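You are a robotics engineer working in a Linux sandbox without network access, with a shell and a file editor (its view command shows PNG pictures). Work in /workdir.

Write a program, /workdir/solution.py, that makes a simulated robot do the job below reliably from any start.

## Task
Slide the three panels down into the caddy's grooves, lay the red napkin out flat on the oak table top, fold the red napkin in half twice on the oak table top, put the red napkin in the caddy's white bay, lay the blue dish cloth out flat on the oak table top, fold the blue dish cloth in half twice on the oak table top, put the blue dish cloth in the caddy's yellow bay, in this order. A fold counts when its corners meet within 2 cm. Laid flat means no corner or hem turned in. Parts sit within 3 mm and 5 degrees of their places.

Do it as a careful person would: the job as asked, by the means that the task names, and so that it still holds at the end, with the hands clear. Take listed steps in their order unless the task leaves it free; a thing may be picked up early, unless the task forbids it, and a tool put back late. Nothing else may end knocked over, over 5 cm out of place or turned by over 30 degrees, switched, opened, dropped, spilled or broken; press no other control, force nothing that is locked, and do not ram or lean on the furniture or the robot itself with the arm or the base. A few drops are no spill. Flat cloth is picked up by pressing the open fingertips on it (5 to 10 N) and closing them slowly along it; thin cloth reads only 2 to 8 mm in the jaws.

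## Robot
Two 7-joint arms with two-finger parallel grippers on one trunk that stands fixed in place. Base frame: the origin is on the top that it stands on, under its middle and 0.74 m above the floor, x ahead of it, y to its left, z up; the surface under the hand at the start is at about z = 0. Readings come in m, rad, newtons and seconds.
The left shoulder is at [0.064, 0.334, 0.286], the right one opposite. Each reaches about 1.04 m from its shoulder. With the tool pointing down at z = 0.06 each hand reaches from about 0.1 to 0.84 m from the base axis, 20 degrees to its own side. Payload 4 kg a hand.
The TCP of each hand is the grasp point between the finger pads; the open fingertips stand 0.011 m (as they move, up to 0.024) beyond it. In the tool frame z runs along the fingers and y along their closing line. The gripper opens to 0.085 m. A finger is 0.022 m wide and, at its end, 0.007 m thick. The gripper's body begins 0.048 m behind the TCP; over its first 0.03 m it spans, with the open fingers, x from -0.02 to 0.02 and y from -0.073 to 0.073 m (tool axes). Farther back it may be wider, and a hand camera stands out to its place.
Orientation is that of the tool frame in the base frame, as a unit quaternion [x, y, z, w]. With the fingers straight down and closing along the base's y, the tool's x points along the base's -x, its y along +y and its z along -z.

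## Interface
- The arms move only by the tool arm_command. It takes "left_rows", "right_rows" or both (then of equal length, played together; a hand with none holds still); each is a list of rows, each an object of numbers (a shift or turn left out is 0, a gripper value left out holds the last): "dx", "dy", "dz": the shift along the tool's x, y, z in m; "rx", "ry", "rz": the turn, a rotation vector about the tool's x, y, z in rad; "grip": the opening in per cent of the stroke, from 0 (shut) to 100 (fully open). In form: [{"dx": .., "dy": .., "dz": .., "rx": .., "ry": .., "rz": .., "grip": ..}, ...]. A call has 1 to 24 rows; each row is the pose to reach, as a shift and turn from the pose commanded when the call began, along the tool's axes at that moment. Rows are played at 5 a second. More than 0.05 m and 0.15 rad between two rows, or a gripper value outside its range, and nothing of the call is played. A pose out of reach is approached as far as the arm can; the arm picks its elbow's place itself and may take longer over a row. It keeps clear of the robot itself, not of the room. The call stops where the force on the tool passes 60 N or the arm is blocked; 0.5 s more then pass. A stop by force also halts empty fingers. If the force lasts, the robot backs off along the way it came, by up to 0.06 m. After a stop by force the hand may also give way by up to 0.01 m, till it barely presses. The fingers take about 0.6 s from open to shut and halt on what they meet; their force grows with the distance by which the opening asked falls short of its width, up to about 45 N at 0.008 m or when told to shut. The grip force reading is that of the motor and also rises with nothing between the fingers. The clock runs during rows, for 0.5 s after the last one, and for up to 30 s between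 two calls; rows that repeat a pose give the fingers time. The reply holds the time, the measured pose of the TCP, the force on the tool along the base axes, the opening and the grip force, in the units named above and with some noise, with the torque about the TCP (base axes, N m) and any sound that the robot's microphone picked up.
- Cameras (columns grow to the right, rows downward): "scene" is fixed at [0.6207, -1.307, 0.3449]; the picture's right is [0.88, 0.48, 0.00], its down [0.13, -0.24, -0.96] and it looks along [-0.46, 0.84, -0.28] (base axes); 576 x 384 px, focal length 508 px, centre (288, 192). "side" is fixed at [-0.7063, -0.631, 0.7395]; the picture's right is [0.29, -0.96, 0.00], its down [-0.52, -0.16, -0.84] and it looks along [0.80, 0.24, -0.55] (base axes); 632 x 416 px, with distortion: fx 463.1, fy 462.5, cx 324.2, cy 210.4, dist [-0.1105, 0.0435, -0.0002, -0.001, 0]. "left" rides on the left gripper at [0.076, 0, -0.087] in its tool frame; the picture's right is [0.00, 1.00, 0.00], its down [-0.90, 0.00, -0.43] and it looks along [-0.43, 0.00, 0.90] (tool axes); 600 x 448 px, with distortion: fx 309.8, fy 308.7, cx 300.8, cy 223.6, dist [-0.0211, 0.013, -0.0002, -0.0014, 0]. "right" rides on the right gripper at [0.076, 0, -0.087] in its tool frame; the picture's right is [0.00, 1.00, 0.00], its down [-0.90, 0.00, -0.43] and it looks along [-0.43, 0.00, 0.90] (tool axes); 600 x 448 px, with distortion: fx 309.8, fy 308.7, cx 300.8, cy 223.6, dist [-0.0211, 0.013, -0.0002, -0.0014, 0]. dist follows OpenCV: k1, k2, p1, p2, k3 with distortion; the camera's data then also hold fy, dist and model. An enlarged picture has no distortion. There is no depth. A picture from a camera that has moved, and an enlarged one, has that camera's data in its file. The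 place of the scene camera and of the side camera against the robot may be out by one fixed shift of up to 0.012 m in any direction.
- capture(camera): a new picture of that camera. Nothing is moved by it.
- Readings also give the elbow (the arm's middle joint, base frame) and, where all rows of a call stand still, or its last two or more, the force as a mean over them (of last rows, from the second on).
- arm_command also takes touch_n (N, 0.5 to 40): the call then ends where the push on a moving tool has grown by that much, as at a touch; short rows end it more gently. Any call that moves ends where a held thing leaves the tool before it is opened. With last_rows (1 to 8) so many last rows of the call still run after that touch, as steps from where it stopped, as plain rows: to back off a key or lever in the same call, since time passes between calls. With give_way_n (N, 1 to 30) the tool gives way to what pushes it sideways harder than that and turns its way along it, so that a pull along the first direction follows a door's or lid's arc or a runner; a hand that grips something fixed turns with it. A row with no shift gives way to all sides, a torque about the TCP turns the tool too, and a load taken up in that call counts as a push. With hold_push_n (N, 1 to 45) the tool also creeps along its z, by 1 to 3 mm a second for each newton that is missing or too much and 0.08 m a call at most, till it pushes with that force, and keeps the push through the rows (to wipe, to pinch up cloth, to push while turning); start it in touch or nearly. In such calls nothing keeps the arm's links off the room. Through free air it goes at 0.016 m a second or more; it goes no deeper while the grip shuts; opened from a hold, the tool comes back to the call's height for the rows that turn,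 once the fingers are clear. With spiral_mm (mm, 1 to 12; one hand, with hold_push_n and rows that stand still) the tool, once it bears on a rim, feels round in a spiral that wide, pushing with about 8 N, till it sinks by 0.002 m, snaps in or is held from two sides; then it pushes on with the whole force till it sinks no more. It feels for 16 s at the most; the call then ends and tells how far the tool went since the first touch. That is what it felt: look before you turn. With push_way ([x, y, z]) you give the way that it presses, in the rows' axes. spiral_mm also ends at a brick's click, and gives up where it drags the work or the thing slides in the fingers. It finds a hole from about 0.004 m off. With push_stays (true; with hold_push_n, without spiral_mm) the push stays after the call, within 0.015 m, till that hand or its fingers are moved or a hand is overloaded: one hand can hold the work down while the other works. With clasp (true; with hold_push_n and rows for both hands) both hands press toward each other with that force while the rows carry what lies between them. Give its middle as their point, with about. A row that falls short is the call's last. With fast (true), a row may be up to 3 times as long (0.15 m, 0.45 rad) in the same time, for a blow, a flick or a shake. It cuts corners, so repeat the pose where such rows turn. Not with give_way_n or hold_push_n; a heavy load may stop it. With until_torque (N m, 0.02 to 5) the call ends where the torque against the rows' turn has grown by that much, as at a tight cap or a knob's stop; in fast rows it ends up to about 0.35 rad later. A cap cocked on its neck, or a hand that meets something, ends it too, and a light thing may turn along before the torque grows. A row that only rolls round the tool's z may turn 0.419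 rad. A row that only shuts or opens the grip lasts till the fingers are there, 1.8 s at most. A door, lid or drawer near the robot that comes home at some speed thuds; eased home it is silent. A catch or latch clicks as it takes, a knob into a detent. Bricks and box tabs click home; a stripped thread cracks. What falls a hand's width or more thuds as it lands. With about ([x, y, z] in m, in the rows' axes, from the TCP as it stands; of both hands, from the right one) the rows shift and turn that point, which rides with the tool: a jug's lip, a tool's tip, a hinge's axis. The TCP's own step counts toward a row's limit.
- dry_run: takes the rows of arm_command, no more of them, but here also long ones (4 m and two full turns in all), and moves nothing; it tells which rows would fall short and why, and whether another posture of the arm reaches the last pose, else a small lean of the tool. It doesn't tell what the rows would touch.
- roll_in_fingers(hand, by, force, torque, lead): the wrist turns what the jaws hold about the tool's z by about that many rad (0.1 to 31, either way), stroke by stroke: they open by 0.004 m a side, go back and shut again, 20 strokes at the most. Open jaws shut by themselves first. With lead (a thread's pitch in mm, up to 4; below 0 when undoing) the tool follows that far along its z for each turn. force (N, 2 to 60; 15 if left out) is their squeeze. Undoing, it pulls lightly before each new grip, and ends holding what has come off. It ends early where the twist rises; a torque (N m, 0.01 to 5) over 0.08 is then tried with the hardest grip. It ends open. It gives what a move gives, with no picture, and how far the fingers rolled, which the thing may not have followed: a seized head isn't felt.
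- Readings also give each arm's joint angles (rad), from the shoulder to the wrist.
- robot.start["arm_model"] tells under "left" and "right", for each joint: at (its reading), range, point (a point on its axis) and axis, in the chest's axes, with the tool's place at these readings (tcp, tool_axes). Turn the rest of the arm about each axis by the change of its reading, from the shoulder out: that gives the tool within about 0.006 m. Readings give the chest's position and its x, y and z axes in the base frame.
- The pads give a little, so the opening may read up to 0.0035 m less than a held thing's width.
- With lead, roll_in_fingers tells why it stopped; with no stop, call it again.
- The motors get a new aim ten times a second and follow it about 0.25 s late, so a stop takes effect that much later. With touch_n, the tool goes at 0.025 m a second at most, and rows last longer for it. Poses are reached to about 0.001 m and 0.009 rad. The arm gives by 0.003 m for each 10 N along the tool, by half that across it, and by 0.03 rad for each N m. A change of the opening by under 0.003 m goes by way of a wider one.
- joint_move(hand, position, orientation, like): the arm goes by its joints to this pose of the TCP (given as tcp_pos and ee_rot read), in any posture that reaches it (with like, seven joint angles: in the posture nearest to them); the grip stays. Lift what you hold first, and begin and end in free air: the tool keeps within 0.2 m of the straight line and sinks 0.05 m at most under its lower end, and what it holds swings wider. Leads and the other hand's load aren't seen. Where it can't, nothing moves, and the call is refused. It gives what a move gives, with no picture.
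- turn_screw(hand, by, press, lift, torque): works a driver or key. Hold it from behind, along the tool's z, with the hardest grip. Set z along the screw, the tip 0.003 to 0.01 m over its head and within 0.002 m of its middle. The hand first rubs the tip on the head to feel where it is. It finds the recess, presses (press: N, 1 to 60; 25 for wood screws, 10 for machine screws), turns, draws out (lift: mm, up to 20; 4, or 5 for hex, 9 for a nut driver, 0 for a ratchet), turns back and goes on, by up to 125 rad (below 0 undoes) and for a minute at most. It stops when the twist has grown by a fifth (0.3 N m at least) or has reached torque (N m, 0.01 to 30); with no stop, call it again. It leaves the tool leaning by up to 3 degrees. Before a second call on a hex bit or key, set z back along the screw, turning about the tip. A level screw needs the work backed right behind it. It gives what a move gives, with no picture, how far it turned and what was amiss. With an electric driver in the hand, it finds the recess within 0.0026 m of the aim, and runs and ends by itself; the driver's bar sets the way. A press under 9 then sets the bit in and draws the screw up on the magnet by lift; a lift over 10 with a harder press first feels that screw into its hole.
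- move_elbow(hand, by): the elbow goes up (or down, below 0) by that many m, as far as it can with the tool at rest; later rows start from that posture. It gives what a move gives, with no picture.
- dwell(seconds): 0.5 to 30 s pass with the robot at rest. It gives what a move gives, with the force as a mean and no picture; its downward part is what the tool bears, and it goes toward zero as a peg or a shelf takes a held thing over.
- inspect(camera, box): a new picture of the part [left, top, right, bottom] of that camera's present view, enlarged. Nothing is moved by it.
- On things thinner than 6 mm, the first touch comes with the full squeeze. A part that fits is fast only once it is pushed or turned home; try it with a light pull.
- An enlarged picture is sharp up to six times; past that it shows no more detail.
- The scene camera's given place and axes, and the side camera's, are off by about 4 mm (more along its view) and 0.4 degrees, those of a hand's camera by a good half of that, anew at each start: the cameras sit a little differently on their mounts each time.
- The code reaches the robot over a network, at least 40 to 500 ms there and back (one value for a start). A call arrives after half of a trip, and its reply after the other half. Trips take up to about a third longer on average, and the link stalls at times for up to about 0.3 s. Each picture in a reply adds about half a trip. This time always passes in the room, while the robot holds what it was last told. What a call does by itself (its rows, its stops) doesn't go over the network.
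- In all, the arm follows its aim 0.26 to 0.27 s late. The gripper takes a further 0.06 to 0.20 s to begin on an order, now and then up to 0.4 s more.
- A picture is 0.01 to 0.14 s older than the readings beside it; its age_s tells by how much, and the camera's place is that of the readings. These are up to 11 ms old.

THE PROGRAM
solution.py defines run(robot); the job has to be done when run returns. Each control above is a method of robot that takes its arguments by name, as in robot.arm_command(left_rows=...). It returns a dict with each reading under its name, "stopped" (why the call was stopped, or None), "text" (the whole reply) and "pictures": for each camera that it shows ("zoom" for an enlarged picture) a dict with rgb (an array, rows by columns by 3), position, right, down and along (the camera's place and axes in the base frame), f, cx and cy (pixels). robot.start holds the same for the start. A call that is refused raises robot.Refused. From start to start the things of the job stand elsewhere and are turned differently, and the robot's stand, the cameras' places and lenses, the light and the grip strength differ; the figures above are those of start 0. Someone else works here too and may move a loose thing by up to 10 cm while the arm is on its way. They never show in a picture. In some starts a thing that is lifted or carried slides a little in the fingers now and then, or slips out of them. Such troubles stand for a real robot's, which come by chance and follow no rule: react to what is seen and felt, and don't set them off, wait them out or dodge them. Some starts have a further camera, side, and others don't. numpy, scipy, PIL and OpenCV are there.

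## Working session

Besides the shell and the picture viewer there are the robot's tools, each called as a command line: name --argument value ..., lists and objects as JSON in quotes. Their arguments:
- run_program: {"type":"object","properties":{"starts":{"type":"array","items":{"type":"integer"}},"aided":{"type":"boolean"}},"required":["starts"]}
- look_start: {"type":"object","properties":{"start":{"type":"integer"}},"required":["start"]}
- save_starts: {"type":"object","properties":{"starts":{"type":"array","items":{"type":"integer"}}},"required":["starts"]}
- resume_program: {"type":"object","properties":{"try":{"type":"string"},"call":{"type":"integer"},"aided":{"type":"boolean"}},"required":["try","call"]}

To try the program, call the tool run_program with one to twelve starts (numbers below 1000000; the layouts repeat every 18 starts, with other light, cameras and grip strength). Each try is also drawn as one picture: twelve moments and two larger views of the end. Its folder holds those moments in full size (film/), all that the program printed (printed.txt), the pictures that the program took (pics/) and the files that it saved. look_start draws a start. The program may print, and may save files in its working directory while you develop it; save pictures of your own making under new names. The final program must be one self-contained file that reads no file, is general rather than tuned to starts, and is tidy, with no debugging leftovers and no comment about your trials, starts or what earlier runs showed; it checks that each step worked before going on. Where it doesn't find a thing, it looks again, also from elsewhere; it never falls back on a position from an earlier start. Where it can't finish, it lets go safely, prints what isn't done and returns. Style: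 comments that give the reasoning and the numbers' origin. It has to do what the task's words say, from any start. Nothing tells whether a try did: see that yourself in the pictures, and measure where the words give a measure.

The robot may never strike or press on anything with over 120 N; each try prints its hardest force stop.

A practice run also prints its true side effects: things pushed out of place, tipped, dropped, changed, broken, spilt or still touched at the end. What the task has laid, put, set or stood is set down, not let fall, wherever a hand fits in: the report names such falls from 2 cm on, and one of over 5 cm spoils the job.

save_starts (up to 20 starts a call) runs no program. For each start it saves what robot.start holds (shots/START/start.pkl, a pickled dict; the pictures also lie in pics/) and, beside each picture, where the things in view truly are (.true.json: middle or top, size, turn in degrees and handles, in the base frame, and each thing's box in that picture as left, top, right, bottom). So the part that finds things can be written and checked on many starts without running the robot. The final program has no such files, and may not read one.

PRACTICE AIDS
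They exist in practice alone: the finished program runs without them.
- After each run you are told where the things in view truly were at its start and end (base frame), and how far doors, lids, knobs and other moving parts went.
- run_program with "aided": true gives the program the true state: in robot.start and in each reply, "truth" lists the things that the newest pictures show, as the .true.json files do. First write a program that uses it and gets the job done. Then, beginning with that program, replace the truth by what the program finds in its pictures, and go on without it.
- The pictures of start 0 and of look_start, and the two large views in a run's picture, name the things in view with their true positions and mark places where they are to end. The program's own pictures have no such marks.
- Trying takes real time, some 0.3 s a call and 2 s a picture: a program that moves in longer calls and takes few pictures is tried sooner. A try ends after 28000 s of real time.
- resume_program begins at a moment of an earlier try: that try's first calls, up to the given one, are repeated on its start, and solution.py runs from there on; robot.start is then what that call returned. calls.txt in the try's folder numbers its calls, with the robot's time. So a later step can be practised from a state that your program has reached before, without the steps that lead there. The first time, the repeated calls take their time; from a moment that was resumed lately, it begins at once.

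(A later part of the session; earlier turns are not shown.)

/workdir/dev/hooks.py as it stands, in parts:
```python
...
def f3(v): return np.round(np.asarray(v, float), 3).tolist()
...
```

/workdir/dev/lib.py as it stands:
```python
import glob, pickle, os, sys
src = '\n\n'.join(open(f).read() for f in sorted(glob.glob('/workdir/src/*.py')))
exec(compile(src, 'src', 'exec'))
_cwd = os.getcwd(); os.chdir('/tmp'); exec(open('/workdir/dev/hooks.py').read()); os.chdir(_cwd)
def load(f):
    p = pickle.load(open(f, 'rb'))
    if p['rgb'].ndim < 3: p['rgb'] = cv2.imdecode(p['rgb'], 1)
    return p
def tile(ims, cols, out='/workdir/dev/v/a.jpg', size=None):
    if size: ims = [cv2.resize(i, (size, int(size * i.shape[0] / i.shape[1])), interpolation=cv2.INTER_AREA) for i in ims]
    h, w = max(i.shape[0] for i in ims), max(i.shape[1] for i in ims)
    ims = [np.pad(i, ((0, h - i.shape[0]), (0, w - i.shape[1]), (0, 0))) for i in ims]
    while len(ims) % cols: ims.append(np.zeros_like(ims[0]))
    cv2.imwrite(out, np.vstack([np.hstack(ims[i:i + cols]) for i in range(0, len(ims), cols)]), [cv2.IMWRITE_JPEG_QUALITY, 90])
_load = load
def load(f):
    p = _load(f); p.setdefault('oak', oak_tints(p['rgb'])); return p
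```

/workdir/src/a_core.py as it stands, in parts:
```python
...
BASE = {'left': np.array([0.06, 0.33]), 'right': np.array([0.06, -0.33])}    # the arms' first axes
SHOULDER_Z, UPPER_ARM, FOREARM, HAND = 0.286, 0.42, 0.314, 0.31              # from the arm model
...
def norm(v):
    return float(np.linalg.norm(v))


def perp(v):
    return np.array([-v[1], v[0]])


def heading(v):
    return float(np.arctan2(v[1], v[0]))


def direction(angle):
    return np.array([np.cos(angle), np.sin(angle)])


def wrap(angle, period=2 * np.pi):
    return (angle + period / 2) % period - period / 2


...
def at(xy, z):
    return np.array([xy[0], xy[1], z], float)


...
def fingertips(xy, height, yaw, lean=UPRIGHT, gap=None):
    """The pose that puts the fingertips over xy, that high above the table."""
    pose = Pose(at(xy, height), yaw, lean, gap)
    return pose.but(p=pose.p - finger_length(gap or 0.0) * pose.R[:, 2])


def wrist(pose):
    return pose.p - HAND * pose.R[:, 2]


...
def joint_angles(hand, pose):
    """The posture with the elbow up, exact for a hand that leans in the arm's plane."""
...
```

View /workdir/dev/v/a.jpg

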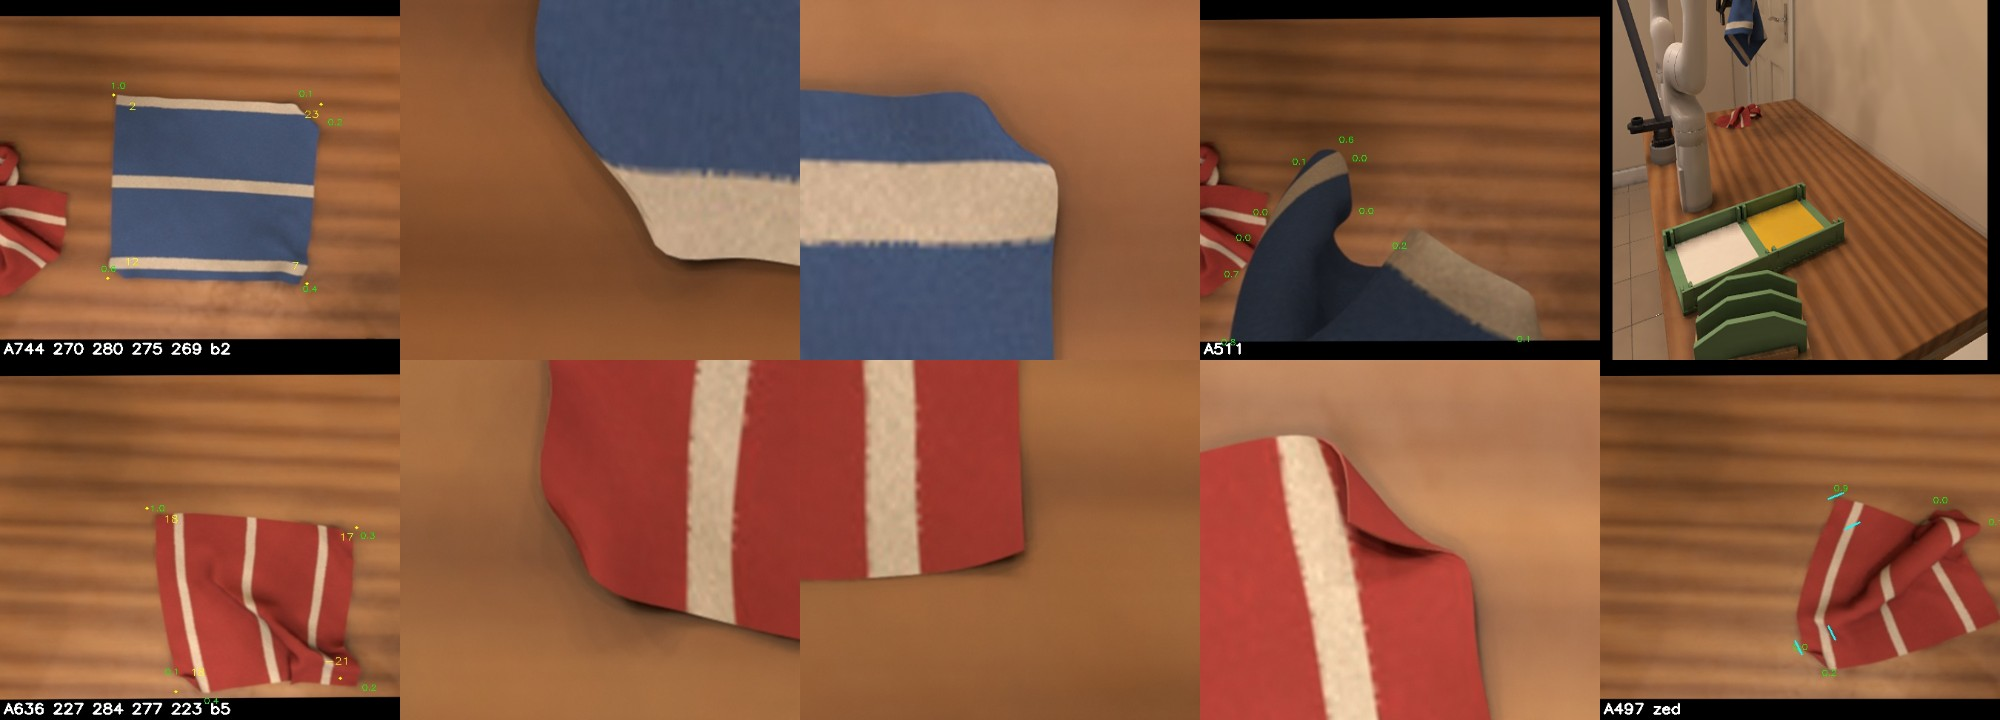

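```bash
cd /workdir; ls runs/013_start15/film runs/013_start15/pics | tail -32 | tr '\n' ' '; python3 - <<'E'
exec(open('/workdir/dev/lib.py').read())
fs = sorted(glob.glob('runs/013_start15/film/*'))
ims = [cv2.imread(f) for f in fs[-3:]] + [load(sorted(glob.glob('runs/013_start15/p*ironP.pkl'))[-1])['rgb'][:, :, ::-1]]
print([i.shape for i in ims]); tile(ims, 2, size=800)
E
```

```text
039_zoom.json 039_zoom.png 055_zoom.json 055_zoom.png 070_zoom.json 070_zoom.png 088_zoom.json 088_zoom.png 089_zoom.json 089_zoom.png 090_zoom.json 090_zoom.png 091_zoom.json 091_zoom.png 113_zoom.json 113_zoom.png 114_zoom.json 114_zoom.png 115_zoom.json 115_zoom.png 116_zoom.json 116_zoom.png 136_zoom.json 136_zoom.png 150_zoom.json 150_zoom.png 151_zoom.json 151_zoom.png 152_zoom.json 152_zoom.png 166_zoom.json 166_zoom.png [(400, 640, 3), (400, 640, 3), (400, 640, 3), (447, 600, 3)]
```

View /workdir/dev/v/a.jpg

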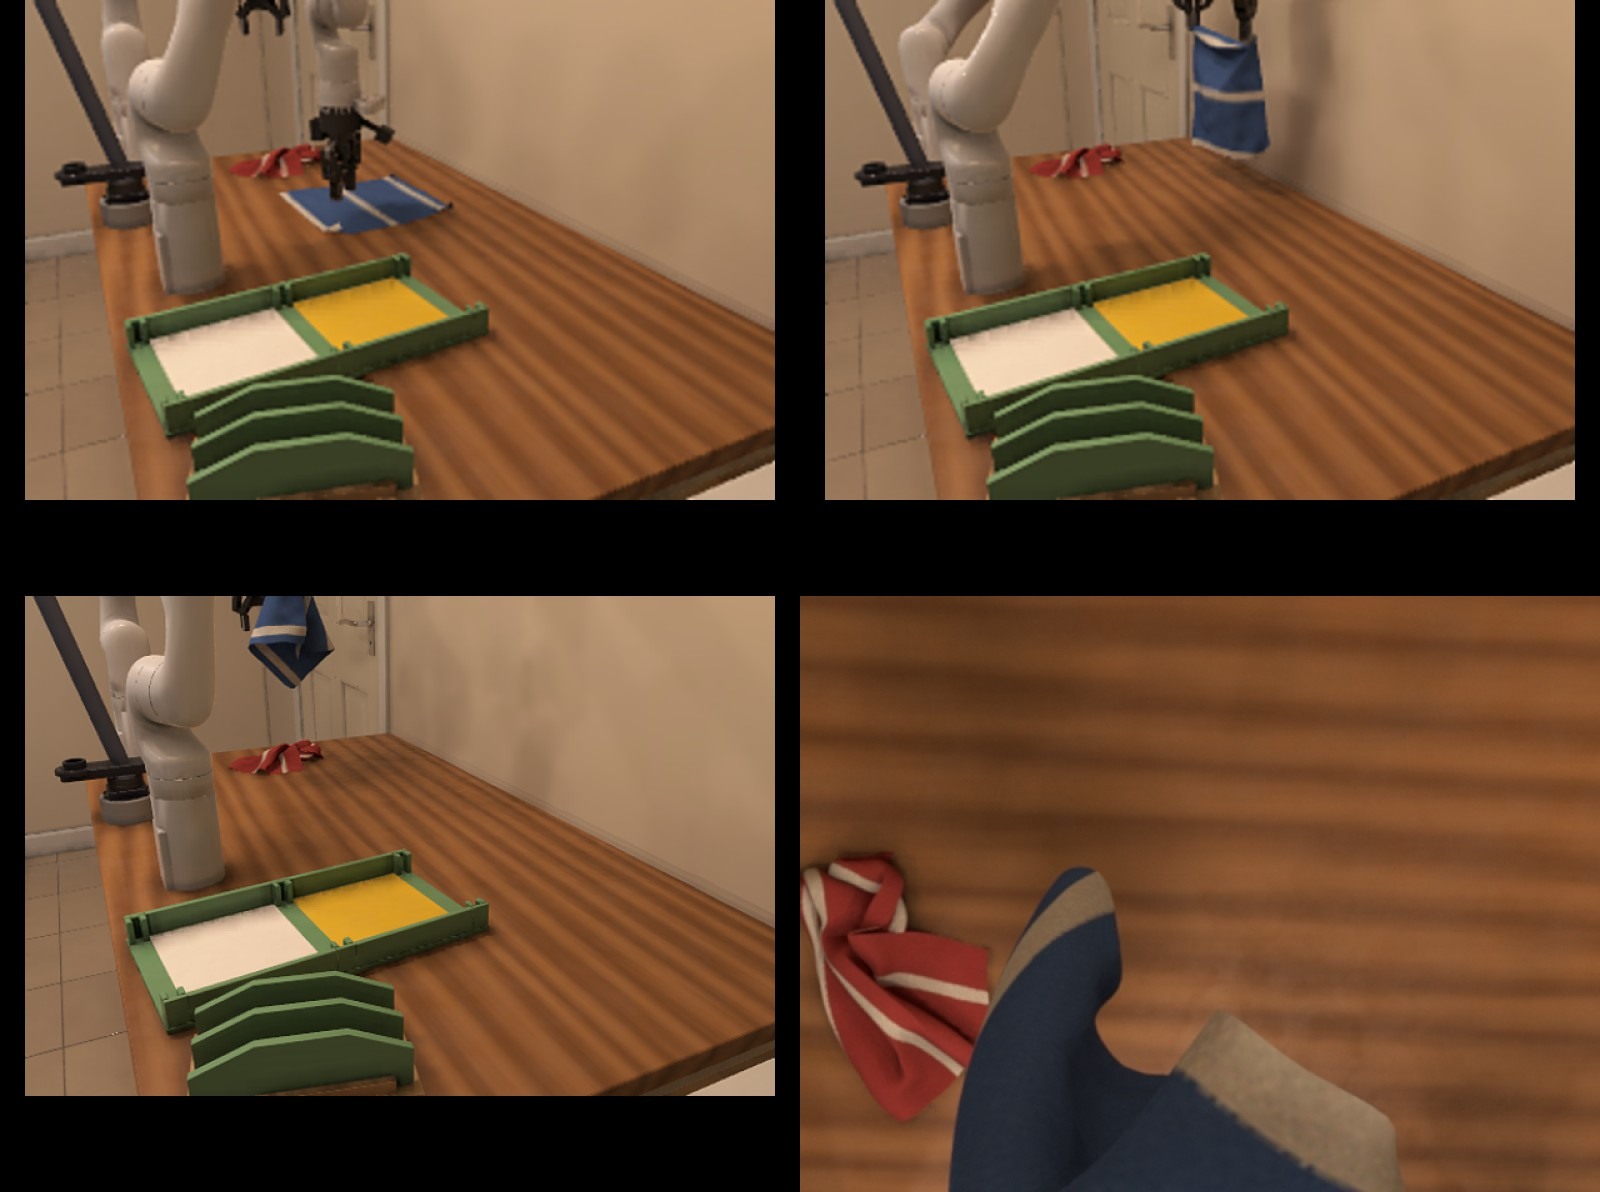

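```bash
cd /workdir; cat > dev/t21.py <<'E'
exec(open('/workdir/dev/lib.py').read())
import json
for k in range(18):
    T = {}
    for f in glob.glob('shots/%d/pics/*.true.json' % k) + glob.glob('shots/%d/*.true.json' % k):
        j = json.load(open(f)); j = j if isinstance(j, list) else j.get('things', j)
        for t in j: T[t['name']] = t
    c = T['linen caddy']; xy = np.array(c['centre'][:2]); yaw = np.radians(c['yaw']); al = direction(wrap(yaw, np.pi))
    if abs(al[0]) < 0.5: al = perp(al) * np.sign(perp(al)[0])
    way = -perp(al); bay = xy - 0.0975 * al; s = bay - 0.075 * way; e = bay + 0.035 * way
    out = []
    for p, z in ((s, 0.22), (s, 0.12), (e, 0.024)):
        o = ''
        for lean in (0.2, 0.3, 0.4, 0.5, 0.6):
            pose = fingertips(p, z, np.pi + heading(al), lean * way); span = norm(wrist(pose) - at(BASE['right'], SHOULDER_Z)); j6 = joint_angles('right', pose)[5]
            o += '%d/%.2f ' % (1000 * span, j6) if lean in (0.3, 0.5) else ''
        out.append(o)
    print(k, f3(bay), 'yaw %.0f' % np.degrees(heading(al)), 'r_start %.3f' % norm(s - BASE['right']), out)
E
python3 dev/t21.py
```

```text
0 [0.091, -0.559] yaw 7 r_start 0.156 ['359/1.31 389/1.43 ', '297/0.90 340/1.06 ', '369/0.71 427/0.97 ']
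1 [0.093, -0.557] yaw 6 r_start 0.155 ['358/1.31 388/1.43 ', '296/0.90 339/1.06 ', '367/0.71 425/0.97 ']
2 [0.107, -0.572] yaw 9 r_start 0.172 ['370/1.31 402/1.44 ', '310/0.91 355/1.09 ', '384/0.74 443/1.01 ']
3 [0.068, -0.546] yaw 0 r_start 0.141 ['348/1.31 377/1.42 ', '284/0.89 327/1.04 ', '354/0.68 412/0.94 ']
4 [0.078, -0.548] yaw 7 r_start 0.144 ['350/1.31 379/1.42 ', '286/0.89 329/1.05 ', '356/0.68 415/0.95 ']
5 [0.09, -0.552] yaw -6 r_start 0.152 ['353/1.31 382/1.42 ', '290/0.89 332/1.05 ', '359/0.69 417/0.95 ']
6 [0.101, -0.536] yaw 7 r_start 0.135 ['344/1.32 372/1.42 ', '279/0.88 321/1.03 ', '348/0.67 406/0.93 ']
7 [0.103, -0.545] yaw 0 r_start 0.146 ['350/1.31 379/1.42 ', '286/0.89 328/1.04 ', '356/0.68 413/0.94 ']
8 [0.088, -0.557] yaw 2 r_start 0.154 ['357/1.31 387/1.43 ', '295/0.90 338/1.06 ', '367/0.71 425/0.97 ']
9 [0.076, -0.571] yaw 4 r_start 0.166 ['366/1.31 397/1.44 ', '306/0.91 350/1.08 ', '379/0.73 437/1.00 ']
10 [0.095, -0.545] yaw 1 r_start 0.144 ['349/1.31 378/1.42 ', '285/0.89 327/1.04 ', '355/0.68 412/0.94 ']
11 [0.088, -0.56] yaw 2 r_start 0.157 ['359/1.31 390/1.43 ', '298/0.90 341/1.06 ', '369/0.71 428/0.98 ']
12 [0.1, -0.581] yaw 5 r_start 0.180 ['376/1.31 408/1.44 ', '317/0.92 362/1.10 ', '392/0.76 450/1.03 ']
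13 [0.112, -0.562] yaw 7 r_start 0.163 ['363/1.31 394/1.43 ', '303/0.90 346/1.07 ', '375/0.72 433/0.99 ']
14 [0.092, -0.547] yaw -2 r_start 0.146 ['350/1.31 378/1.42 ', '286/0.89 328/1.04 ', '355/0.68 413/0.94 ']
15 [0.068, -0.588] yaw 6 r_start 0.184 ['379/1.31 411/1.45 ', '321/0.92 366/1.10 ', '396/0.77 454/1.04 ']
16 [0.147, -0.536] yaw 4 r_start 0.154 ['353/1.30 380/1.41 ', '289/0.88 330/1.04 ', '357/0.68 414/0.94 ']
17 [0.108, -0.569] yaw 14 r_start 0.169 ['368/1.31 399/1.44 ', '308/0.91 352/1.08 ', '381/0.74 439/1.00 ']
```

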